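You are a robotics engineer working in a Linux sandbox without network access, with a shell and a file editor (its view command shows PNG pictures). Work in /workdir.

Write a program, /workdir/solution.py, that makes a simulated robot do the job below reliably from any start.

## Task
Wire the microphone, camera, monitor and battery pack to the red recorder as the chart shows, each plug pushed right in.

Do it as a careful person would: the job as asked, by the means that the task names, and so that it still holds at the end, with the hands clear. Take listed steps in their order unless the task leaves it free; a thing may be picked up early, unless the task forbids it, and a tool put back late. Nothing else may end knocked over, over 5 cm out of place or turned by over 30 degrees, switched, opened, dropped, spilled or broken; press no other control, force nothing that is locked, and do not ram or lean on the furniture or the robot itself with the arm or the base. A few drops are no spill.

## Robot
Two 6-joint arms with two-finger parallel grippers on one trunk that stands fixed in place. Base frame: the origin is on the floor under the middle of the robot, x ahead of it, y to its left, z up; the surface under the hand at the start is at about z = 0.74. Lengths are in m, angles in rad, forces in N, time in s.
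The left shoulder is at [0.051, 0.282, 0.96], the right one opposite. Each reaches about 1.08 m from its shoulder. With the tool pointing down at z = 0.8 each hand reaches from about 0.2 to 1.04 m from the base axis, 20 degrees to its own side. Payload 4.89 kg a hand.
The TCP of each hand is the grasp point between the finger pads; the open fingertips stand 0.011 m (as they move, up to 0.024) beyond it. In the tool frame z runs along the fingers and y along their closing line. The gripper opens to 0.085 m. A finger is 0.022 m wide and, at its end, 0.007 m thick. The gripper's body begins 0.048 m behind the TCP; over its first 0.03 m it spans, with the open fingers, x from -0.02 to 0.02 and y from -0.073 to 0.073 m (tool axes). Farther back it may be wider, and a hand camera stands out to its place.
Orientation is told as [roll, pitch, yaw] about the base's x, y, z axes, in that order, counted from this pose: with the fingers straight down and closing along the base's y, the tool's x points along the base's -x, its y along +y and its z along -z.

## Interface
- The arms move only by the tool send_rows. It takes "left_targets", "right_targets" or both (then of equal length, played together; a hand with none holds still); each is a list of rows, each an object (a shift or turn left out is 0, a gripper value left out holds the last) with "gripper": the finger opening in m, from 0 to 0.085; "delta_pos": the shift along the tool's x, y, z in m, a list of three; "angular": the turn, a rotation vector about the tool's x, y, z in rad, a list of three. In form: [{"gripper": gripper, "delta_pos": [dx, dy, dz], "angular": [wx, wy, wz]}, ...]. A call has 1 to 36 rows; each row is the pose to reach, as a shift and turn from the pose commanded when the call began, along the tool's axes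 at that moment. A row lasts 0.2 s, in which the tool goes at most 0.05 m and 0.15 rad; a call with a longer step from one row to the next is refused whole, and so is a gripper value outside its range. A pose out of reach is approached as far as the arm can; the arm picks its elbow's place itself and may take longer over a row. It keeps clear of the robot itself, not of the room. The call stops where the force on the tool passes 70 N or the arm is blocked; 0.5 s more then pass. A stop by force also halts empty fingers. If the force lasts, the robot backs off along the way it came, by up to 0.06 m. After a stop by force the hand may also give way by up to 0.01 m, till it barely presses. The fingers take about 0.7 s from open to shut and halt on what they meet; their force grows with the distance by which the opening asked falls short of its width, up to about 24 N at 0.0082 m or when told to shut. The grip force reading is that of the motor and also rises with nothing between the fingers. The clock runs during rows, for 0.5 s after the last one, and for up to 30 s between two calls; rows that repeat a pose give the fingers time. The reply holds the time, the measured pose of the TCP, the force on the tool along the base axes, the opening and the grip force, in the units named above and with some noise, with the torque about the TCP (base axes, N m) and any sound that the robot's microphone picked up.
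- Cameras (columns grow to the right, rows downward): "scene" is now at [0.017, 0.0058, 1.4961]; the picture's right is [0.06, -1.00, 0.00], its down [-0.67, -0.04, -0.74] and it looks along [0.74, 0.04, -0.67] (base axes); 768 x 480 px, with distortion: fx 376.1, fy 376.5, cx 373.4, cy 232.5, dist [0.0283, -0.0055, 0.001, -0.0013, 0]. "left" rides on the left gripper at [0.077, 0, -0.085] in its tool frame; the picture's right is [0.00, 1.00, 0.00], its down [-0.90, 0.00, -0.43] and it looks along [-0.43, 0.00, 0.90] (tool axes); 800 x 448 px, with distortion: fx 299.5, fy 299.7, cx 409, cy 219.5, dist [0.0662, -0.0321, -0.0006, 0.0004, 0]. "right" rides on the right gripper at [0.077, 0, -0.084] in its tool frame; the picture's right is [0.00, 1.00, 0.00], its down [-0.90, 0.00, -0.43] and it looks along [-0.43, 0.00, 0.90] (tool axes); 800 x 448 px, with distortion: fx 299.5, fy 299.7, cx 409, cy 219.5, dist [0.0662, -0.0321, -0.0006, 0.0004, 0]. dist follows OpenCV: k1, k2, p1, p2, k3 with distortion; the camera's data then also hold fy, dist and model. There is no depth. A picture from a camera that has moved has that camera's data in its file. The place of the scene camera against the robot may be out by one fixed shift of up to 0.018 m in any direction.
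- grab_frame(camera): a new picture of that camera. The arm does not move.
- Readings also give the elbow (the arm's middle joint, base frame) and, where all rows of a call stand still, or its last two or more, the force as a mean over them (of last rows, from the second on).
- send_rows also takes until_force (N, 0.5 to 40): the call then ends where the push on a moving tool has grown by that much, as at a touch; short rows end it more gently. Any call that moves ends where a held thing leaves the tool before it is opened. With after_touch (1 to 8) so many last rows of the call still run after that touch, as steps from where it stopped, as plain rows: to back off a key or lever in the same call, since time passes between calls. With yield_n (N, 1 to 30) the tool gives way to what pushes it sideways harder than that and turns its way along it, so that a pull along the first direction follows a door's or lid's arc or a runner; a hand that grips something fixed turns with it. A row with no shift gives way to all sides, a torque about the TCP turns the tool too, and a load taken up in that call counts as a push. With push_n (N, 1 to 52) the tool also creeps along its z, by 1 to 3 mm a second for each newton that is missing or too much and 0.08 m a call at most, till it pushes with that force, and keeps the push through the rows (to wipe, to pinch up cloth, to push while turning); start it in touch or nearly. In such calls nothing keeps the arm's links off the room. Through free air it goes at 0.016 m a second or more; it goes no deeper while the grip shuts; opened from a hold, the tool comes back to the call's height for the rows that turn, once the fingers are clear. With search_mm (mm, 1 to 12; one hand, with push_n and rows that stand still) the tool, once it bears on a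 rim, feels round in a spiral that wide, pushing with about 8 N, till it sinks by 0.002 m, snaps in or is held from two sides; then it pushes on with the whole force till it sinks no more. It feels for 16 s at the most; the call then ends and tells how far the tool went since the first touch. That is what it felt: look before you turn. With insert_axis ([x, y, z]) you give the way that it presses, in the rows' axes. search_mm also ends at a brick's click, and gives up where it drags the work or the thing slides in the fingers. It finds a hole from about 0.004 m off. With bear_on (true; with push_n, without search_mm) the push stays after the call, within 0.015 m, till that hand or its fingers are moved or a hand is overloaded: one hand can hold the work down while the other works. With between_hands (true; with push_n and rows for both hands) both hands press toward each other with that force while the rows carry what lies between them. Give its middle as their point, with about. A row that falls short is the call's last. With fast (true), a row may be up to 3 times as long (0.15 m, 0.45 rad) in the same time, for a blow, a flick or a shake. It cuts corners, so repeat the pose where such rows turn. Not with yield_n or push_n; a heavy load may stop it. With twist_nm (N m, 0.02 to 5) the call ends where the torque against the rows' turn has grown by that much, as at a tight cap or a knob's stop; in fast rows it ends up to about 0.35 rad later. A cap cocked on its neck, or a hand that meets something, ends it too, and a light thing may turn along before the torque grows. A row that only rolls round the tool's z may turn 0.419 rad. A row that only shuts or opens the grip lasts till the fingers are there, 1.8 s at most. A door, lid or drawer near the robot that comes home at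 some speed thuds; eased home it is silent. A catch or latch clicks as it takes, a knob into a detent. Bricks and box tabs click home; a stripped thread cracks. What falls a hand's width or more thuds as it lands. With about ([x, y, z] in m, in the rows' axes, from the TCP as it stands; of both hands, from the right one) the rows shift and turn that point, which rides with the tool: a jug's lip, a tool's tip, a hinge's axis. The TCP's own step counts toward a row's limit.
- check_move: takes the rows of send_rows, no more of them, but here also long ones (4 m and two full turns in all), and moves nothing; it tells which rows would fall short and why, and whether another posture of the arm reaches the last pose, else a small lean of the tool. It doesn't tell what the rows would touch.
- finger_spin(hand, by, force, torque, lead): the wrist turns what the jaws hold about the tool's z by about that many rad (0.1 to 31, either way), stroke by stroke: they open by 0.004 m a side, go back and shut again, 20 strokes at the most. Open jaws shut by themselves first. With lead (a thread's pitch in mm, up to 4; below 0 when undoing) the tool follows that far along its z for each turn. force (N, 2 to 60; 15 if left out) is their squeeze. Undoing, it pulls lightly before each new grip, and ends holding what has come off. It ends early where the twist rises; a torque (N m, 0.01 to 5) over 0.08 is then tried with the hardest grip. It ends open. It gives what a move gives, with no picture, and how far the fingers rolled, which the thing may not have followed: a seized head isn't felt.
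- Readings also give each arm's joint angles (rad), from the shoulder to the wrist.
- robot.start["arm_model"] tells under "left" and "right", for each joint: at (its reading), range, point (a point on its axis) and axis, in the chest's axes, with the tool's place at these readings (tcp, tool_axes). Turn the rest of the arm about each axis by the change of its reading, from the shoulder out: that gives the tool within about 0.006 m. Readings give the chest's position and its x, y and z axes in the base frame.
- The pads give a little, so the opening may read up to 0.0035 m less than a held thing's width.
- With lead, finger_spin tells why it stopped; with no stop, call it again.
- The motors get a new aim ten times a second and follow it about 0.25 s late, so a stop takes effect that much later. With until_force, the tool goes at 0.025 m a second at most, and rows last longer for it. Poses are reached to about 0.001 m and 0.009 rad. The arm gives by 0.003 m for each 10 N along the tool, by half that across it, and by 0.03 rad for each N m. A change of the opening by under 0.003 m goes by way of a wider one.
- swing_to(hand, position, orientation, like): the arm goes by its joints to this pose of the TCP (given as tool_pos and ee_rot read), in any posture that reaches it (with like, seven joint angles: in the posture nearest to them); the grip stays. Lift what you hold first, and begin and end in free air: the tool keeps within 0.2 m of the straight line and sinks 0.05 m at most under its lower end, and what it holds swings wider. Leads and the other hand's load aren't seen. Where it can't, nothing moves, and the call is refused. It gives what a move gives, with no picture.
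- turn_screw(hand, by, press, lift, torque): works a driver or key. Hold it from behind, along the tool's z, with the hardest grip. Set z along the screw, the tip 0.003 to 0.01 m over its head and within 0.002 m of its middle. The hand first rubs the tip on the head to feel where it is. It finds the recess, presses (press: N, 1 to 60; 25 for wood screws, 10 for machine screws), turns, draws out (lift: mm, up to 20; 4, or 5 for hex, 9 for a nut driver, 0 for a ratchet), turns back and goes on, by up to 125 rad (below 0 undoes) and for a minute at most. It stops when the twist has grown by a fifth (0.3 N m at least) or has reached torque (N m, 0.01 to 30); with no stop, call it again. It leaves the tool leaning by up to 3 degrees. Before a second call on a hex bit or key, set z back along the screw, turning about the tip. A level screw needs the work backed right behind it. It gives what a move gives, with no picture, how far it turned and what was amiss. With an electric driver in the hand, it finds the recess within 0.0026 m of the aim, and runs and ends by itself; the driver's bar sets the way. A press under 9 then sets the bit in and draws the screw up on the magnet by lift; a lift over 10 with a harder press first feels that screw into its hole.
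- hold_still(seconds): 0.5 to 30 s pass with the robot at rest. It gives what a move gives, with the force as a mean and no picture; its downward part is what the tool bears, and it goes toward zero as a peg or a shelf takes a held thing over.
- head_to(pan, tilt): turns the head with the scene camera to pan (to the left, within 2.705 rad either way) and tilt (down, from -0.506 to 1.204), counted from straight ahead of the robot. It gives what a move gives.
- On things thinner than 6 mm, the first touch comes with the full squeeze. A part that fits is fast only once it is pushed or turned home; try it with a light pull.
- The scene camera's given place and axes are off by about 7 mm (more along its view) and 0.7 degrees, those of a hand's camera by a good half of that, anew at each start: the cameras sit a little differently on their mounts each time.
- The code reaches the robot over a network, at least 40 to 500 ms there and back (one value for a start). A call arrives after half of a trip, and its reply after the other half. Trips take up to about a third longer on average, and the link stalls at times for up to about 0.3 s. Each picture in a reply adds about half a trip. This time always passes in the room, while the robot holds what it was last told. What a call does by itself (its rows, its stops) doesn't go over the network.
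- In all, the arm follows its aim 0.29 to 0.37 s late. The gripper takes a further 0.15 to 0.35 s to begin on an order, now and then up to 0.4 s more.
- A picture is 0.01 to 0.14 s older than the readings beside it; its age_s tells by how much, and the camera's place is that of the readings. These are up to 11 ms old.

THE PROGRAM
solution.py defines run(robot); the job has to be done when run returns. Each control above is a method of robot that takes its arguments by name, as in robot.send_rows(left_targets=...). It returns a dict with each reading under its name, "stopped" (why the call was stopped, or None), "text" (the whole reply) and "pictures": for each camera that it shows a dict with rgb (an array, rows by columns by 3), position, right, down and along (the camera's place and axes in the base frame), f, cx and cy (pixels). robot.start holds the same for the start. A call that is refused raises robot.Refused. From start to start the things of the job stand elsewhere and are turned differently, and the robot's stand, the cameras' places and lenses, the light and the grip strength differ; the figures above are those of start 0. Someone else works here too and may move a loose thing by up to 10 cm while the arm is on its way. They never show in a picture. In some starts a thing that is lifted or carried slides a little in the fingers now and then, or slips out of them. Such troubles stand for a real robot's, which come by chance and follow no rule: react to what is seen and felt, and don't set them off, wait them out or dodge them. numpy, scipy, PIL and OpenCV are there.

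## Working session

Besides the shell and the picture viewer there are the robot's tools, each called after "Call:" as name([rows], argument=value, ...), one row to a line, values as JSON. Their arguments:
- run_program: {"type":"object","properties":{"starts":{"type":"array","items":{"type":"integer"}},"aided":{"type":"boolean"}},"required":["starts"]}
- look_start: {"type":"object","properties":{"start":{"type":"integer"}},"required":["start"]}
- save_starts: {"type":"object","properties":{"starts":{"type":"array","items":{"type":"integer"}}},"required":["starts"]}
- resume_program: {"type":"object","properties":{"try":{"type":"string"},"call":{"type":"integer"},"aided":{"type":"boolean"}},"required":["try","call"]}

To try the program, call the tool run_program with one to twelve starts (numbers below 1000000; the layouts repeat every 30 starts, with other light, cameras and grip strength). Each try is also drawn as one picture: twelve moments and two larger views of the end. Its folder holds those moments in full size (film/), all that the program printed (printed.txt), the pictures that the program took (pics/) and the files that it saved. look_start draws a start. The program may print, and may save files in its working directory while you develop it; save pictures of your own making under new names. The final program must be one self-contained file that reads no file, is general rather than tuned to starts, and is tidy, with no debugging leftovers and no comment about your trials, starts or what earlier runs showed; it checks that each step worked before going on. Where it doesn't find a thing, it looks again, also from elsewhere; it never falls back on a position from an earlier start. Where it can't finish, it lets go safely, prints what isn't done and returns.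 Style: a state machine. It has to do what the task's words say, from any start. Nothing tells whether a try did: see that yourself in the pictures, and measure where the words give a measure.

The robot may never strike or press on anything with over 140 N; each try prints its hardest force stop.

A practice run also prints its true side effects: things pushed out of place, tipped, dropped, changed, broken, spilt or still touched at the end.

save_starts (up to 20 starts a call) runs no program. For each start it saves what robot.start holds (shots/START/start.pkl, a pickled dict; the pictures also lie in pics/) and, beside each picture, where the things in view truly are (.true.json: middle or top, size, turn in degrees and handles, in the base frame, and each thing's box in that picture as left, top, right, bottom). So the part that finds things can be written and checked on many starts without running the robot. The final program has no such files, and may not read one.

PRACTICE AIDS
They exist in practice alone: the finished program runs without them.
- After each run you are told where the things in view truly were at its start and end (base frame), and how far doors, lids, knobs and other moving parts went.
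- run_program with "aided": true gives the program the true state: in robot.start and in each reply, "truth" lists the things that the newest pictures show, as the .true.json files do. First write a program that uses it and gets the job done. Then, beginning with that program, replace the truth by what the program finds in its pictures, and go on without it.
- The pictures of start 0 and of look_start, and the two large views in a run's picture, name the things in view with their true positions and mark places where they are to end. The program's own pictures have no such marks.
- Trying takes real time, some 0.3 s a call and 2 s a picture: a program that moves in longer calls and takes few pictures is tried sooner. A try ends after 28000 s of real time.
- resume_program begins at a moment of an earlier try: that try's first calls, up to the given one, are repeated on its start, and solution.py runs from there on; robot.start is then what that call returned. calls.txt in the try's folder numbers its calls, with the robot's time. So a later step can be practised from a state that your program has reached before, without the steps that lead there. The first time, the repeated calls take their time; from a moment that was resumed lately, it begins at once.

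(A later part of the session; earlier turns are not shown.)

```bash
cd /workdir; cat src/g1_plan.py
```

```text
# --------------------------------------------------------------------- planning

HOVER, STAND_OFF = 0.07, 0.035
FOR_WIRING = dict(pitches=(35, 45, 55, 65), yaws=(-12, 0, 12), rolls=(-14, -7, 0, 7, 14), flips=(0,))
FOR_SHIFTING = dict(pitches=range(45, 136, 15), yaws=(-24, -12, 0, 12, 24),
                    rolls=range(-32, 33, 8), flips=(0, 1))


@dataclass
class Grasp:
    """One way, or a stack of ways, to take a plug."""
    tool: Pose      # where the fingers close
    held: Pose      # the plug in tool axes once the pads have squared it up
    width: float    # what the fingers close on
    roll: float     # of the fingers about the plug, as they close
    cost: float

    def __getitem__(self, index):
        return Grasp(self.tool[index], self.held[index], self.width[index], self.roll[index],
                     self.cost[index])

    @property
    def opening(self):
        return self.width + 0.012


def fingertip_drop(R, opening):
    """How far the fingers' lowest corner lies below the middle between their ends."""
    return 0.011 * np.abs(R[..., 2, 0]) + (opening / 2 + 0.007) * np.abs(R[..., 2, 1])


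def nearness(gap, scale):
    return np.exp(np.minimum(-gap / scale, 12))


def pose_cost(hand, poses, tool, obstacles):
    """A cost that is small where the hand is within reach and well clear of everything."""
    centres, radii, room = arm_balls(hand, poses, tool)
    gap = obstacles.clearance(centres, radii)
    cable_gap = obstacles.cable_clearance(centres[:, :len(tool)], radii[:len(tool)])
    return (4 * nearness(gap, 0.006) + 4 * nearness(room, 0.004) + 100 * ((gap < 0) | (room < 0.002))
            + 4 / (1 + np.exp(np.minimum(cable_gap / 0.005, 30))))


def grasp_options(hand, plug, kind, obstacles, pitches, yaws, rolls, flips, best_pitch=45):
    """Grasps across a plug.  The pitch is the angle from its axis to the fingers."""
    quarter, *angles, flip = combinations(range(4), pitches, yaws, rolls, flips)
    sides = plug.R @ turn(UP, quarter * np.pi / 2)
    usable = (sides[:, 2, 0] > -0.3) & (np.abs(sides[:, 2, 1]) < 0.75)
    quarter, flip, sides = quarter[usable], flip[usable], sides[usable]
    pitch, yaw, roll = np.radians(angles)[:, usable]
    leaning = turn(LEFT, -pitch) @ turn(UP, flip * np.pi)
    R = sides @ turn(AHEAD, yaw) @ turn(UP, roll) @ leaning
    width = np.where(quarter % 2, THICK, kind.width)
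    tips = plug.p + (sides @ np.column_stack([0.011 * np.abs(np.cos(pitch)) - 0.0055, 0 * pitch,
                                              0.003 * np.cos(pitch)])[..., None])[..., 0]
    lift = np.maximum(TABLE + 0.001 + fingertip_drop(R, width + 0.012) - tips[:, 2], 0)
    tool = Pose(tips + np.outer(lift, UP) - FINGERTIP * R[..., 2], R)
    centre = (tool.inverse() @ plug).p * [1, 0, 1]
    held = Pose(centre, np.swapaxes(leaning, 1, 2) @ turn(UP, -quarter * np.pi / 2))
    cost = (np.abs(np.degrees(pitch) - best_pitch) / 12 + (yaw / 0.17) ** 2 + (roll / 0.13) ** 2
            + 100 * (lift > 0.012) + flip)
    for size in np.unique(width):
        these, balls = width == size, hand_balls(size + 0.012)
        fingers = tool[these].points(balls[FINGER_BALLS, :3]), balls[FINGER_BALLS, 3]
        cost[these] += 6 / (1 + np.exp(np.minimum(obstacles.cable_clearance(*fingers) / 0.0015, 30)))
        cost[these] += 4 * nearness(obstacles.above_table.clearance(*fingers), 0.002)
        body = np.delete(balls, FINGER_BALLS, 0)
        cost[these] += pose_cost(hand, tool[these], body, obstacles)
        cost[these] += pose_cost(hand, tool[these].shifted(-STAND_OFF * R[these, :, 2]), balls,
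                                 obstacles) / 4
    return Grasp(tool, held, width, roll, cost)


def carrying(grasp, kind):
    """Balls for the hand with a plug in it."""
    return np.vstack([hand_balls(grasp.width), placed(grasp.held, plug_balls(kind))])


def parked_arm(hand):
    centres, radii, _ = arm_balls(hand, stack([tilted(hand, PARK[:3], *PARK[3:])]), hand_balls(0))
    return np.column_stack([centres[0], radii])


def wrist_roll(hand, poses):
    return Posture(hand, poses.p, poses.R[..., 2]).roll_of(poses.R)


def plan_insertion(hand, grasp, start, socket, room, obstacles, other_end):
    """The best way round for a held plug to sit in a socket: its cost and the plug's turn."""
    spins = np.radians((0, 180) if LEADS[socket.colour].flat else range(0, 360, 15))
    tool = room.seated(socket) @ Pose(np.zeros((len(spins), 3)), turn(UP, spins)) @ grasp.held.inverse()
    balls = hand_balls(grasp.opening)
    fingers = tool.points(balls[FINGER_BALLS, :3]), balls[FINGER_BALLS, 3]
    cost = pose_cost(hand, tool, np.delete(balls, FINGER_BALLS, 0), obstacles)
    cost += 4 * nearness(obstacles.clearance(*fingers), 0.002)
    cost += pose_cost(hand, tool.shifted(HOVER * UP), balls, obstacles) / 2
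    cost += 0.6 * np.abs(wrist_roll(hand, tool) - wrist_roll(hand, stack([start])))
    # The cable should fall away from the hand, not over it.
    away = unit((other_end - room.mouth(socket).p) * [1, 1, 0])
    cost += 3 * ramp(-unit(tool.R[..., 2] * [1, 1, 0]) @ away, -0.5, 1) ** 2
    return cost.min(), spins[np.argmin(cost)]


@dataclass
class Move:
    """What a hand is to do with a plug: put it in a socket, or lay it down at a spot."""
    hand: str
    colour: str
    plug: Pose
    grasp: Grasp
    cost: float
    socket: Socket = None
    spin: float = 0.0
    spot: Pose = None

    def repeats(self, other):
        """How much this move is like another one."""
        same_plug = self.colour == other.colour and np.linalg.norm(self.plug.p - other.plug.p) < 0.1
        return same_plug * (1 + (angle_between(self.grasp.tool.R, other.grasp.tool.R) < 0.1))


class Scene:
    """What the last look showed, and which sockets have their plugs."""

    def __init__(self, room):
        self.room, self.plugged = room, set()
        self.cables = {colour: np.zeros((0, 3)) for colour in LEADS}
        self.loose = {colour: [] for colour in LEADS}

    def open_sockets(self, colour):
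        return [socket for socket in WIRING[colour] if socket not in self.plugged]

    def other_end(self, colour, plug):
        ends = [self.room.seated(socket) for socket in WIRING[colour] if socket in self.plugged]
        ends += [other for other in self.loose[colour] if np.linalg.norm(other.p - plug.p) > 0.012]
        return ends[0].p if ends else plug.p - 0.3 * plug.R[:, 2]

    def obstacles(self, other_arm, colour=None, plug=None):
        """All that is in a hand's way, but for a colour's whole lead or the plug to be taken."""
        cables = dict(self.cables)
        if colour:
            own = cables[colour]
            cables[colour] = own[np.linalg.norm(own - plug.p, axis=1) > 0.045] if plug else own[:0]
        balls = [other_arm + [0, 0, 0, 0.025]]
        for socket in self.plugged:
            stem = [(0, 0, z, 0.003) for z in (-0.028, -0.036, -0.044)]
            balls.append(placed(self.room.seated(socket),
                                np.vstack([plug_balls(LEADS[socket.colour]), stem])))
        balls, cables = np.vstack(balls), np.vstack(list(cables.values()))
        obstacles = Obstacles(self.room.boxes(), balls, cables)
        obstacles.above_table = Obstacles(self.room.boxes(["table"]), balls)
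        return obstacles

    def update(self, views):
        """Find the devices, cables and loose plugs anew."""
        for name, pose in self.room.devices.items():
            self.room.devices[name] = locate(views, name, pose, (0.13, 0.13))
        sights = [Sight(view, self.room) for view in views]
        for colour, places in find_cables(sights, self.room).items():
            self.cables[colour] = places[places[:, 3] > 0.7, :3]
            for socket in self.plugged & set(WIRING[colour]):
                places = places[np.linalg.norm(places[:, :3] - self.room.seated(socket).p, axis=1) > 0.04]
            self.loose[colour] = find_plugs(sights, colour, places, len(self.open_sockets(colour)))
        return sights

    def add_standing_cable(self, socket):
        """Until the next look, take a cable that was just plugged in to rise straight up."""
        if socket in self.plugged:
            rising = self.room.seated(socket).p + np.outer(np.arange(0.04, 0.1, 0.01), UP)
            self.cables[socket.colour] = rising

    def plan(self, failures):
        """The first plug in the order that can be wired well, or else brought to where it can."""
        moves = []
        for rank, socket in enumerate(socket for socket in SOCKETS if socket not in self.plugged):
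            plug = self.plug_for(socket)
            if plug is None or min((move.cost for move in moves), default=99) < 8 * rank:
                continue
            options = [move for hand in HANDS for move in self.plan_wiring(hand, plug, socket)]
            if min((move.cost for move in options), default=99) > 20:
                options += [move for hand in HANDS for move in self.plan_shift(hand, plug, socket.colour)]
            for move in options:
                move.cost += 8 * rank + 4 * sum(move.repeats(failure) for failure in failures if failure)
            moves += options
        best = min(moves, key=lambda move: move.cost, default=None)
        if best is None or best.cost > 100:
            raise Trouble("no loose plug is seen within reach")
        return best

    def plug_for(self, socket):
        """Of a lead's loose plugs, the one farther from its device is for the recorder."""
        device = self.room.mouth(WIRING[socket.colour][1]).p
        plugs = sorted(self.loose[socket.colour], key=lambda plug: np.linalg.norm(plug.p - device))
        if len(plugs) < len(self.open_sockets(socket.colour)):
            return None
        return plugs[-1 if socket.device == "recorder" else 0]

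    def plan_wiring(self, hand, plug, socket):
        colour, other_arm = socket.colour, parked_arm(OTHER[hand])
        grasps = grasp_options(hand, plug, LEADS[colour], self.obstacles(other_arm, colour, plug),
                               **FOR_WIRING)
        obstacles, other_end = self.obstacles(other_arm, colour), self.other_end(colour, plug)
        # The cheapest grasp for each way in which the plug may sit in the fingers.
        order = np.argsort(grasps.cost)
        _, first = np.unique(grasps.held.R[order].round(2) + 0.0, axis=0, return_index=True)
        moves = []
        for grasp in (grasps[k] for k in order[first] if grasps.cost[k] < 50):
            cost, spin = plan_insertion(hand, grasp, grasp.tool, socket, self.room, obstacles, other_end)
            moves.append(Move(hand, colour, plug, grasp, grasp.cost + cost, socket, spin))
        return moves

    def plan_shift(self, hand, plug, colour):
        """Lay a plug that cannot be wired from where it lies at a spot from where it can."""
        other_arm = parked_arm(OTHER[hand])
        kind, around = LEADS[colour], self.obstacles(other_arm, colour)
        grasps = grasp_options(hand, plug, kind, self.obstacles(other_arm, colour, plug),
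                               **FOR_SHIFTING, best_pitch=80)
        grasp = grasps[np.argmin(grasps.cost)]
        if grasp.cost > 90:
            return []
        other_end = self.other_end(colour, plug)
        dx, dy, swing = combinations(np.arange(-0.15, 0.16, 0.025), np.arange(-0.15, 0.16, 0.03),
                                     np.radians(range(-90, 91, 30)))
        heading = turn(UP, yaw_of(plug.R[:, 2]) + swing)
        spots = Pose(np.column_stack([plug.p[0] + dx, plug.p[1] + dy, TABLE + THICK / 2 + 0 * dx]),
                     heading @ frame(AHEAD, UP))
        outward = unit((spots.p - other_end) * [1, 1, 0])
        cost = 25 * np.hypot(dx, dy) + np.abs(swing) + 1 - np.sum(spots.R[..., 2] * outward, 1)
        cost += 100 * np.maximum(np.linalg.norm(spots.p - other_end, axis=1) - max(
            kind.length - 0.05, np.linalg.norm(plug.p - other_end)), 0)
        margin = spots.points([(0, 0, z) for z in (-0.04, -0.015, 0.015)]), 0.02
        cost += 4 * nearness(around.above_table.clearance(*margin), 0.006)
        cost += 6 / (1 + np.exp(np.minimum(around.cable_clearance(*margin) / 0.003, 30)))
        cost += 100 * (spots.p[:, 0] < self.room.chart.p[0] - 0.3)
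        few = np.argsort(cost)[:300]
        spots, cost = spots[few], cost[few]
        body = np.delete(hand_balls(kind.width + 0.012), FINGER_BALLS, 0)
        retake = spots @ Pose(np.array([0.019, 0, -0.0145]), turn(LEFT, -np.pi / 4))
        cost += np.minimum(*(pose_cost(h, retake.shifted(0.015 * AHEAD), body, Obstacles(around.boxes))
                             for h in HANDS))
        cost += pose_cost(hand, laying(grasp, plug, spots), body, around)
        best = np.argmin(cost)
        return [Move(hand, colour, plug, grasp, 18 + grasp.cost / 2 + cost[best], spot=spots[best])]


def laying(grasp, plug, spots):
    """Tool poses that put a plug, taken with this grasp, down at the spots."""
    pitched = frame(plug.R[:, 2], UP + 1e-6 * AHEAD)
    R = spots.R @ pitched.T @ grasp.tool.R
    tool = Pose(spots.p - (R @ grasp.held.p[:, None])[..., 0], R)
    tips = tool.p + FINGERTIP * R[..., 2]
    lift = np.maximum(TABLE + 0.002 + fingertip_drop(R, grasp.opening) - tips[..., 2], 0.001)
    return tool.shifted(lift[..., None] * UP)
```

```bash
cd /workdir; cat src/h_job.py dev/dbg.py dev/mk.sh
```

```text
# ------------------------------------------------------------ the state machine

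# Poses of the left hand (x, y, z, then degrees about x, y and z); the right mirrors them.
PARK = (0.58, 0.36, 1.03, 0, 0, 0)
SURVEY = [(0.68, 0.28, 1.02, 0, 0, 0), (0.78, 0.20, 1.0, 0, 0, 75), (0.80, 0.14, 1.0, -25, 0, 0),
          (0.87, 0.24, 1.0, 0, -25, -35), (0.82, 0.32, 1.0, 0, 0, -80), (0.66, 0.32, 1.0, 0, 22, -20)]
# These are counted from the chart's foot.
LOOKS = [(-0.18, 0.22, 1.01, -20, 5, 20), (-0.06, 0.30, 1.01, -5, -30, -85),
         (-0.30, 0.17, 1.02, -10, -25, -5)]
MORE_LOOKS = [(-0.04, 0.17, 1.0, -25, -30, -80), (-0.17, 0.36, 1.0, 0, -10, -50),
              (-0.27, 0.15, 1.0, -5, -15, -15)]
DEVICE_FIT = 0.25
SETBACKS = 14


class Job:
    """Each state is a method that does one step, checks it and returns the next state."""

    def __init__(self, robot):
        self.robot, self.arms = robot, Arms(robot)
        self.mounts = self.scene = self.move = None
        self.sights, self.holding, self.failures = [], False, []

    def run(self):
        state = self.survey
        while state:
            try:
                state = state()
            except Trouble as trouble:
                print(f"{state.__name__}: {trouble}")
                self.failures.append(self.move)
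                state = self.recover if len(self.failures) <= SETBACKS else None

    # ---- what several states need

    def arm(self, hand, with_hand=True):
        tool = hand_balls(self.arms.opening(hand)) if with_hand else np.zeros((0, 4))
        centres, radii, _ = arm_balls(hand, stack([self.arms.pose(hand)]), tool)
        return np.column_stack([centres[0], radii])

    def obstacles(self, hand, colour=None, plug=None):
        return self.scene.obstacles(self.arm(OTHER[hand]), colour, plug)

    def snap(self, hand):
        picture = self.robot.grab_frame(camera=hand)["pictures"][hand]
        view = View(hand, picture, self.arms.pose(hand), self.arms.opening(hand),
                    np.vstack([self.arm(hand, with_hand=False), self.arm(OTHER[hand])]))
        return view.calibrate(self.mounts[hand]) if self.mounts else view

    def tour(self, stations, origin=(0, 0, 0)):
        """Take both hands through poses high over the table, with a picture at each."""
        views = []
        for station in stations:
            goals = {hand: tilted(hand, station[:3], *station[3:]).shifted(origin) for hand in HANDS}
            expect(self.arms.follow({hand: straight_path(self.arms.pose(hand), goal)
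                                     for hand, goal in goals.items()}, opening=0.0, settle=1))
            views += [self.snap(hand) for hand in HANDS]
        return views

    def travel(self, hand, goal, tool, obstacles, opening=None, tether=None):
        path = find_route(hand, self.arms.pose(hand), goal, tool, obstacles, tether)
        if path is None:
            raise Trouble(f"no clear way for the {hand} hand")
        expect(self.arms.follow({hand: path}, opening, settle=1))

    def park(self, hand):
        goal = tilted(hand, PARK[:3], *PARK[3:])
        if np.linalg.norm(self.arms.pose(hand).p - goal.p) > 0.01:
            self.travel(hand, goal, hand_balls(self.arms.opening(hand)), self.obstacles(hand))

    def check_hold(self):
        if abs(self.arms.opening(self.move.hand) - self.move.grasp.width) > 0.005:
            raise Trouble(f"the {self.move.colour} plug is not in the fingers")

    def carry_to(self, goal):
        move, scene = self.move, self.scene
        kind, other_end = LEADS[move.colour], scene.other_end(move.colour, move.plug)
        slack = max(kind.length - 0.03, *(np.linalg.norm(end.p - other_end)
                                          for end in (goal, self.arms.pose(move.hand))))
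        self.travel(move.hand, goal, carrying(move.grasp, kind),
                    self.obstacles(move.hand, move.colour), tether=(other_end, slack))
        self.check_hold()

    def tool_for_socket(self, height):
        move = self.move
        plug = self.scene.room.seated(move.socket) @ Pose(np.zeros(3), turn(UP, move.spin))
        return (plug @ move.grasp.held.inverse()).shifted(height * UP)

    # ---- the states

    def survey(self):
        """Calibrate the cameras and find the devices and the chart."""
        self.mounts = None
        views = self.tour(SURVEY)
        self.mounts, features = find_mounts(views)
        views = [view.calibrate(self.mounts[view.hand]) for view in views]
        devices = {name: locate(views, name, on_table(0.83, -0.03, -np.pi / 2), (0.55, 0.2))
                   for name in FACE}
        self.scene = Scene(Room(find_chart(views, features, devices["recorder"]), devices))
        return self.look

    def look(self):
        """Find the devices, the cables and the loose plugs as they are now."""
        scene, views = self.scene, []
        for stations in (LOOKS, MORE_LOOKS):
            views += self.tour(stations, scene.room.chart.p * [1, 1, 0])
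            self.sights = scene.update(views)
            if all(len(scene.loose[colour]) == len(scene.open_sockets(colour)) for colour in LEADS):
                break
        return self.choose

    def choose(self):
        """Pick the next plug, the hand for it and the way to hold it."""
        scene = self.scene
        if len(scene.plugged) == len(SOCKETS):
            return self.finish
        self.move = scene.plan(self.failures)
        return self.approach

    def approach(self):
        """Bring the open fingers before the plug, and see that it still lies there."""
        move = self.move
        hand, grasp = move.hand, move.grasp
        self.park(OTHER[hand])
        self.travel(hand, grasp.tool.shifted(-STAND_OFF * grasp.tool.R[:, 2]), hand_balls(grasp.opening),
                    self.obstacles(hand, move.colour, move.plug), grasp.opening)
        plug = refit_plug(Sight(self.snap(hand), self.scene.room), move.colour, move.plug)
        if plug is None:
            raise Trouble(f"the {move.colour} plug is not where it was seen")
        grasp.tool, move.plug = plug @ move.plug.inverse() @ grasp.tool, plug
        return self.take

    def take(self):
        """Close the fingers on the plug and lift it."""
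        arms, hand, grasp = self.arms, self.move.hand, self.move.grasp
        along = grasp.tool.R[:, 2]
        expect(arms.line_exactly(hand, grasp.tool.shifted(-0.02 * along)))
        arms.line(hand, grasp.tool, until_force=5, settle=1)
        if np.linalg.norm(arms.pose(hand).p - grasp.tool.p) > 0.004:
            raise Trouble("the fingers met something on their way to the plug")
        if abs(grasp.roll) > 0.2:
            arms.grip(hand, grasp.width + 0.004)
            arms.line(hand, grasp.tool.shifted(-0.006 * UP), until_force=3)
        arms.grip(hand, 0.0)
        self.holding = True
        self.check_hold()
        grasp.held = Pose((arms.pose(hand).inverse() @ self.move.plug).p * [1, 0, 1], grasp.held.R)
        expect(arms.line(hand, arms.pose(hand).shifted(0.03 * UP), pace=0.4))
        self.check_hold()
        return self.aim if self.move.socket else self.lay_down

    def aim(self):
        """Carry the plug over its socket, and see where the socket is now."""
        move, room = self.move, self.scene.room
        name = move.socket.device
        self.carry_to(self.tool_for_socket(HOVER))
        view = self.snap(move.hand)
        before = room.mouth(move.socket)
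        room.devices[name] = locate([view], name, room.devices[name], (0.13, 0.13))
        if np.linalg.norm(room.mouth(move.socket).p - before.p) > 0.008:
            return self.aim
        return self.insert

    def insert(self):
        """Feel the plug into its socket, push it home and try it with a light pull."""
        arms, move = self.arms, self.move
        hand, tip = move.hand, LEADS[move.colour].tip
        seated = self.tool_for_socket(0)
        down = (seated.R.T @ -UP).tolist()
        lean = unit(seated.R[:, 2] * [1, 1, 0])
        for offset in (0, 0.005, -0.005):
            above = seated.shifted((tip + 0.005) * UP + offset * lean)
            expect(arms.line(hand, above.shifted(0.008 * UP), pace=0.6))
            expect(arms.line_exactly(hand, above))
            arms.send({hand: [{}] * 5}, push_n=15, search_mm=4, insert_axis=down)
            self.check_hold()
            if arms.pose(hand).p[2] - seated.p[2] < tip / 2 and self.holds_fast(hand):
                self.scene.plugged.add(move.socket)
                return self.let_go
            expect(arms.line(hand, arms.pose(hand).shifted((tip + 0.004) * UP), pace=0.3))
        raise Trouble(f"the {move.socket} did not go in")

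    def holds_fast(self, hand):
        """Pull lightly at the held plug; if it holds, push it again."""
        arms = self.arms
        home = arms.pose(hand)
        stopped = arms.line(hand, home.shifted(0.006 * UP), pace=0.03, until_force=4)
        if not stopped:
            return False
        arms.line(hand, home.shifted(-0.003 * UP), pace=0.03, until_force=10)
        return True

    def lay_down(self):
        """Put the held plug on the table."""
        move = self.move
        goal = laying(move.grasp, move.plug, move.spot) if move.spot else move.grasp.tool
        self.carry_to(goal.shifted(0.02 * UP))
        self.arms.line(move.hand, goal, until_force=4)
        return self.let_go

    def let_go(self):
        """Open the fingers and draw the hand back and up."""
        arms, hand = self.arms, self.move.hand
        opening = self.move.grasp.opening
        arms.grip(hand, opening)
        self.holding = False
        pose = arms.pose(hand)
        expect(arms.line(hand, pose.shifted(-0.04 * pose.R[:, 2]), pace=0.4))
        station = tilted(hand, LOOKS[0][:3], *LOOKS[0][3:]).shifted(self.scene.room.chart.p * [1, 1, 0])
        self.scene.add_standing_cable(self.move.socket)
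        self.travel(hand, station, hand_balls(opening), self.obstacles(hand))
        self.move = None
        return self.look

    def recover(self):
        """After trouble: put down what is held, get clear and look anew."""
        if not self.scene:
            return self.survey
        if not self.move:
            return self.look
        self.move.socket = self.move.spot = None
        if self.holding and self.arms.opening(self.move.hand) > 0.006:
            self.holding = False
            return self.lay_down
        return self.let_go

    def finish(self):
        for hand in HANDS:
            self.park(hand)
        return None


def expect(stopped):
    if stopped:
        raise Trouble(f"a move was stopped: {stopped}")


def run(robot):
    Job(robot).run()

# ======== development only
import pickle,time,os
np.set_printoptions(precision=3,suppress=True,linewidth=200)
_T0=time.time(); _N=[0]; _J=[None]; _LAST={}
def _mm(v): return np.round(1000*np.asarray(v),1)
def _save(name,obj):
    _N[0]+=1; pickle.dump(obj,open(f'{_N[0]:03d}_{name}.pkl','wb'))
def _plain(o):
    if isinstance(o,Pose): return ('P',np.array(o.p),np.array(o.R))
    if isinstance(o,Socket): return ('S',SOCKETS.index(o))
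    if isinstance(o,dict): return {k:_plain(v) for k,v in o.items()}
    if isinstance(o,(list,set)): return [_plain(v) for v in o]
    if isinstance(o,(Room,Scene,Mount,Move,Grasp)): return ('O',type(o).__name__,_plain(o.__dict__))
    return o
def _unplain(o):
    if isinstance(o,tuple) and o and isinstance(o[0],str):
        if o[0]=='P': return Pose(o[1],o[2])
        if o[0]=='S': return SOCKETS[o[1]]
        if o[0]=='O':
            x=object.__new__(globals()[o[1]]); x.__dict__.update(_unplain(o[2]))
            if o[1]=='Scene': x.plugged=set(x.plugged)
            return x
    if isinstance(o,dict): return {k:_unplain(v) for k,v in o.items()}
    if isinstance(o,list): return [_unplain(v) for v in o]
    return o
class _Robot:
    def __init__(s,r): s.r=r; s.start=r.start; s.Refused=r.Refused; s.calls=0; s.pics=[]; s.truth={}
    def send_rows(s,**k):
        s.calls+=1; o=s.r.send_rows(**k)
        h='left' if 'left_targets' in k else 'right'
        _F.write(f"{s.calls} t{o.get('clock',0):.0f} {h[0]} n{len(k[h+'_targets'])} {[ (a,b) for a,b in k.items() if 'targ' not in a and 'axis' not in a]} p{_mm(o[h+'_tool_pos'])} F{np.array(o[h+'_ft_force']).round(1)} w{o[h+'_gripper_width']:.4f} {o.get('heard') or ''} {o['stopped'] or ''} {[v for a,v in o.items() if 'went' in a] or ''}\n"); _F.flush()
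        return o
    def grab_frame(s,camera):
        s.calls+=1; o=s.r.grab_frame(camera=camera); p=dict(o['pictures'][camera]); p['rgb']=cv2.imencode('.jpg',np.asarray(p['rgb'],np.uint8),[1,98,cv2.IMWRITE_JPEG_SAMPLING_FACTOR,cv2.IMWRITE_JPEG_SAMPLING_FACTOR_444])[1]
        s.pics.append((camera,p,{k:v for k,v in _J[0].arms.reading.items() if k not in('pictures','text','truth','arm_model')},o.get('truth'))); return o
def _log(*a): _F.write(' '.join(str(x) for x in a)+'\n'); _F.flush()
def _truth(r,name):
    T={tuple(t['centre']) for p in r.pics for t in (p[3] or []) if t['name']==name}; return np.array(list(T)).reshape(-1,3)
def _wrap(name):
    f=getattr(Job,name)
    def g(self):
        r=self.robot; r.pics=[]; t=time.time(); c=time.process_time(); before=_plain(dict(mounts=self.mounts,scene=self.scene,move=self.move,holding=self.holding,calls=r.calls))
        _log(f'== {name} (call {r.calls})')
        try: return f(self)
        except Trouble as e: _log('TROUBLE',e); print(f'  [call {r.calls} file {_N[0]+1}]',end=' '); raise
        finally:
            if r.pics or name=='choose': _save(name,dict(before=before,after=_plain(dict(mounts=self.mounts,scene=self.scene,move=self.move)),pics=r.pics))
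            m=self.move; sc=self.scene
            if name=='choose' and m: _log('   plan',m.hand,m.colour,m.socket or ('shift',_mm(m.spot.p-m.plug.p) if m.spot else ''),f'cost {m.grasp.cost:.1f}/{m.cost:.1f} pitch {np.degrees(np.arccos(m.grasp.held.R[2,2])):.0f} roll {np.degrees(m.grasp.roll):.0f} plug',_mm(m.plug.p),m.plug.R[:,2].round(2),'w',m.grasp.width)
            if name=='look' and sc:
                for col in LEADS:
                    T=_truth(r,col+' plug')
                    _log('  ',col,len(sc.cables[col]),[(_mm(p.p).tolist(),round(float(np.degrees(np.arcsin(p.R[2,2])))),round(float(np.degrees(np.arcsin(p.R[2,1])))),_mm(min(T-p.p,key=np.linalg.norm)).tolist() if len(T) else '') for p in sc.loose[col]])
            if name=='aim' and m and m.socket:
                P=self.arms.pose(m.hand)@m.grasp.held; T=_truth(r,m.colour+' plug'); k=LEADS[m.colour]
                if len(T): _log('   inhand err',_mm(min(P.local(T),key=np.linalg.norm)-[0,0,(k.tip-RELIEF)/2]),'mouth moved',_mm(sc.room.mouth(m.socket).p-_unplain(before['scene']).room.mouth(m.socket).p))
            _log(f'   {name} took {time.time()-t:.0f}s cpu {time.process_time()-c:.0f}s')
    g.__name__=name; setattr(Job,name,g)
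for _n in ('survey','look','choose','approach','take','aim','insert','lay_down','let_go','recover','finish','free','check'):
    if hasattr(Job,_n): _wrap(_n)
_fd=find_device
def find_device(views,name,*a):
    o=_fd(views,name,*a)
    if len(views)==1 or o[1]<0.4: _log('   device',name,len(views),round(o[1],2))
    return o
def run(robot):
    global _F
    _F=open('log.txt','w'); j=_J[0]=Job(_Robot(robot))
    try: j.run()
    finally: print('plugged',len(j.scene.plugged) if j.scene else None,'setbacks',len(j.failures),'calls',j.robot.calls,f'real {time.time()-_T0:.0f}s cpu {time.process_time():.0f}s')
#!/bin/bash
cd /workdir; cat src/[a-y]*_*.py dev/dbg.py $@ > solution.py; python3 -c "import solution"
```

```bash
cd /workdir; ls runs/020_start20 | head -80; for s in 20; do grep -n -A14 "== insert" runs/020_start$s/log.txt | cut -c1-260 | grep -v "^--" | awk '/== insert/{p=1} /== let_go|== recover/{p=0} p' ; done
```

```text
001_survey.pkl
002_look.pkl
003_choose.pkl
004_approach.pkl
005_aim.pkl
006_look.pkl
007_choose.pkl
008_approach.pkl
009_aim.pkl
010_look.pkl
011_choose.pkl
012_approach.pkl
013_aim.pkl
014_look.pkl
015_choose.pkl
016_approach.pkl
017_aim.pkl
018_look.pkl
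019_choose.pkl
020_approach.pkl
021_aim.pkl
022_look.pkl
023_choose.pkl
024_approach.pkl
025_aim.pkl
026_look.pkl
027_choose.pkl
028_approach.pkl
029_aim.pkl
030_look.pkl
031_choose.pkl
032_approach.pkl
033_look.pkl
034_choose.pkl
035_approach.pkl
036_look.pkl
037_choose.pkl
038_approach.pkl
039_look.pkl
040_choose.pkl
041_approach.pkl
042_look.pkl
043_choose.pkl
044_approach.pkl
045_aim.pkl
046_look.pkl
047_choose.pkl
calls.txt
film
film.png
log.txt
pics
printed.txt
solution.py
36:== insert (call 36)
37-37 t80 r n2 [] p[699.6 -14.4 835.3] F[-0.5  0.6 -0.4] w0.0209   
38-38 t81 r n2 [] p[699.3 -14.9 826.8] F[-0.3 -0.3 -0.9] w0.0209   
39-39 t86 r n5 [('push_n', 15), ('search_mm', 4)] p[700.  -16.8 812.5] F[-0.8 -0.1  1. ] w0.0209 snap stopped in row 5 (right hand): it sank and bears again, or is held from two sides; the commanded pose is now the measured one [[0.0001, -0.0012, -0.0069]]
40-40 t87 r n5 [('until_force', 4)] p[700.  -16.7 812.6] F[-0.9 -0.5 -1. ] w0.0209  stopped in row 4 (right hand): the force on the tool changed by as much as was asked; the commanded pose now lies on the row's line, as far along as the tool got 
41-41 t88 r n3 [('until_force', 10)] p[700.  -16.9 812.4] F[-1.4 -0.9  6. ] w0.0209   
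42-   insert took 25s cpu 0s
75:== insert (call 62)
76-63 t138 l n2 [] p[671.8 286.2 866.1] F[-0.7  0.   0.1] w0.0216   
77-64 t139 l n2 [] p[672.  285.2 857.1] F[ 0.4  0.2 -1.4] w0.0216   
78-65 t147 l n5 [('push_n', 15), ('search_mm', 4)] p[672.8 286.  844.6] F[ 1.5 -0.7 -2.3] w0.0213 snap stopped in row 5 (left hand): it sank and bears again, or is held from two sides; the commanded pose is now the measured one [[0.0013, 0.0014, -0.0076]]
79-66 t148 l n5 [('until_force', 4)] p[672.9 286.  844.6] F[-0.9  1.3 -1.4] w0.0213  stopped in row 3 (left hand): the force on the tool changed by as much as was asked; the commanded pose now lies on the row's line, as far along as the tool got 
80-67 t149 l n3 [('until_force', 10)] p[672.9 286.3 844.4] F[-2.9 -0.6  8.4] w0.0213   
81-   insert took 35s cpu 0s
114:== insert (call 88)
115-89 t214 l n2 [] p[694.8 -65.4 837.4] F[ 0.4  0.9 -0.2] w0.0207   
116-90 t215 l n2 [] p[695.7 -66.3 831.1] F[-0.6  0.3 -0.6] w0.0207   
117-91 t219 l n5 [('push_n', 15), ('search_mm', 4)] p[696.2 -65.4 816.7] F[0.3 0.1 1.6] w0.0207 snap stopped in row 5 (left hand): it sank and bears again, or is held from two sides; the commanded pose is now the measured one [[0.0, 0.0013, -0.0067]]
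118-92 t220 l n5 [('until_force', 4)] p[696.2 -65.5 816.8] F[-0.6  0.6 -1.7] w0.0207  stopped in row 4 (left hand): the force on the tool changed by as much as was asked; the commanded pose now lies on the row's line, as far along as the tool got 
119-93 t222 l n3 [('until_force', 10)] p[696.2 -65.3 816.7] F[-1.5  0.2  5.8] w0.0207   
120-   insert took 36s cpu 0s
154:== insert (call 115)
155-116 t281 l n2 [] p[677.8 -37.8 838.2] F[ 0.2  0.3 -0.1] w0.0132   
156-117 t282 l n2 [] p[677.9 -39.6 829.3] F[-0.5  0.8  0.6] w0.0132   
157-118 t284 l n2 [] p[678.9 -39.6 830.5] F[-0.1  0.1  0.9] w0.0132   
158-119 t285 l n2 [] p[679.  -38.3 830.3] F[-0.6 -1.3 -0.2] w0.0132   
159-120 t289 l n5 [('push_n', 15), ('search_mm', 4)] p[677.1 -38.8 813.5] F[-0.6 -0.2  1. ] w0.0132 snap stopped in row 5 (left hand): it sank and bears again, or is held from two sides; the commanded pose is now the measured one [[-0.0015, -0.0001, -0.0068]]
160-121 t291 l n5 [('until_force', 4)] p[677.2 -38.8 813.6] F[-1.   0.4 -1.7] w0.0132  stopped in row 4 (left hand): the force on the tool changed by as much as was asked; the commanded pose now lies on the row's line, as far along as the tool got 
161-122 t292 l n3 [('until_force', 10)] p[676.9 -38.8 813.5] F[-0.9  0.8  4.5] w0.0132   
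162-   insert took 32s cpu 0s
195:== insert (call 143)
196-144 t346 r n2 [] p[ 646.6 -286.2  854.5] F[-0.3 -0.1  0.3] w0.0130   
197-145 t348 r n2 [] p[ 646.8 -286.2  846.2] F[-0.3 -0.4  0.2] w0.0130   
198-146 t352 r n5 [('push_n', 15), ('search_mm', 4)] p[ 644.6 -286.4  830.3] F[-0.2  0.2  2.1] w0.0130 snap stopped in row 5 (right hand): it sank and bears again, or is held from two sides; the commanded pose is now the measured one [[-0.0013, -0.0004, -0.007
199-147 t353 r n5 [('until_force', 4)] p[ 644.6 -286.4  830.3] F[-0.3  0.1 -0.7] w0.0130  stopped in row 4 (right hand): the force on the tool changed by as much as was asked; the commanded pose now lies on the row's line, as far along as the tool got 
200-148 t355 r n3 [('until_force', 10)] p[ 644.4 -286.5  830.2] F[-0.5  0.   6.7] w0.0130   
201-   insert took 45s cpu 0s
234:== insert (call 169)
235-170 t414 r n2 [] p[680.5  53.7 835.3] F[0.1 0.2 0.4] w0.0131   
236-171 t416 r n2 [] p[681.6  52.8 827.9] F[ 0.7  0.  -0.3] w0.0131   
237-172 t420 r n5 [('push_n', 15), ('search_mm', 4)] p[680.7  52.7 806.5] F[0.  0.3 1.9] w0.0131 snap stopped in row 5 (right hand): it sank and bears again, or is held from two sides; the commanded pose is now the measured one [[-0.0015, 0.0001, -0.0101]]
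238-173 t422 r n5 [('until_force', 4)] p[680.9  52.7 806.7] F[-0.8  0.5 -0.4] w0.0131  stopped in row 4 (right hand): the force on the tool changed by as much as was asked; the commanded pose now lies on the row's line, as far along as the tool got 
239-174 t423 r n3 [('until_force', 10)] p[680.5  52.7 806.4] F[-1.2 -0.4  4.5] w0.0131   
240-   insert took 36s cpu 0s
275:== insert (call 197)
276-198 t483 l n2 [] p[837.4 371.8 822.2] F[-0.6  0.3 -0.6] w0.0134   
277-199 t484 l n2 [] p[837.6 372.9 814.7] F[-0.2 -0.9  0.5] w0.0134   
278-200 t485 l n2 [] p[837.6 372.9 814.6] F[ 0.1  0.  -0.6] w0.0134   
279-201 t486 l n2 [] p[836.4 371.8 813.4] F[-0.4 -0.3 -0.3] w0.0134   
280-202 t498 l n5 [('push_n', 15), ('search_mm', 4)] p[836.1 373.4 799.3] F[ 0.4 -0.4  1.2] w0.0134  stopped in row 5 (left hand): it sank and bears again, or is held from two sides; the commanded pose is now the measured one [[-0.0005, 0.001, -0.0032]]
281-203 t499 l n5 [('until_force', 4)] p[836.3 373.2 799.5] F[-0.3 -0.2 -2. ] w0.0134  stopped in row 4 (left hand): the force on the tool changed by as much as was asked; the commanded pose now lies on the row's line, as far along as the tool got 
282-204 t501 l n3 [('until_force', 10)] p[835.6 373.5 799.1] F[-1.5 -0.6  4.8] w0.0134   
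283-   insert took 70s cpu 0s
446:== insert (call 315)
447-316 t759 r n2 [] p[ 843.  -363.6  816.8] F[0.2 0.5 0.2] w0.0223   
448-317 t760 r n2 [] p[ 842.9 -363.9  809.3] F[1.  0.5 0.6] w0.0223   
449-318 t768 r n5 [('push_n', 15), ('search_mm', 4)] p[ 843.7 -360.8  797.7] F[0.7 0.4 0.6] w0.0212  stopped in row 5 (right hand): it sank and bears again, or is held from two sides; the commanded pose is now the measured one [[0.0007, 0.0029, -0.0082]]
450-319 t769 r n5 [('until_force', 4)] p[ 843.7 -360.8  797.8] F[ 0.2  0.  -1.3] w0.0212  stopped in row 4 (right hand): the force on the tool changed by as much as was asked; the commanded pose now lies on the row's line, as far along as the tool got 
451-320 t771 r n3 [('until_force', 10)] p[ 843.7 -360.6  797.6] F[-1.8  0.1  5.8] w0.0212   
452-   insert took 53s cpu 0s
```

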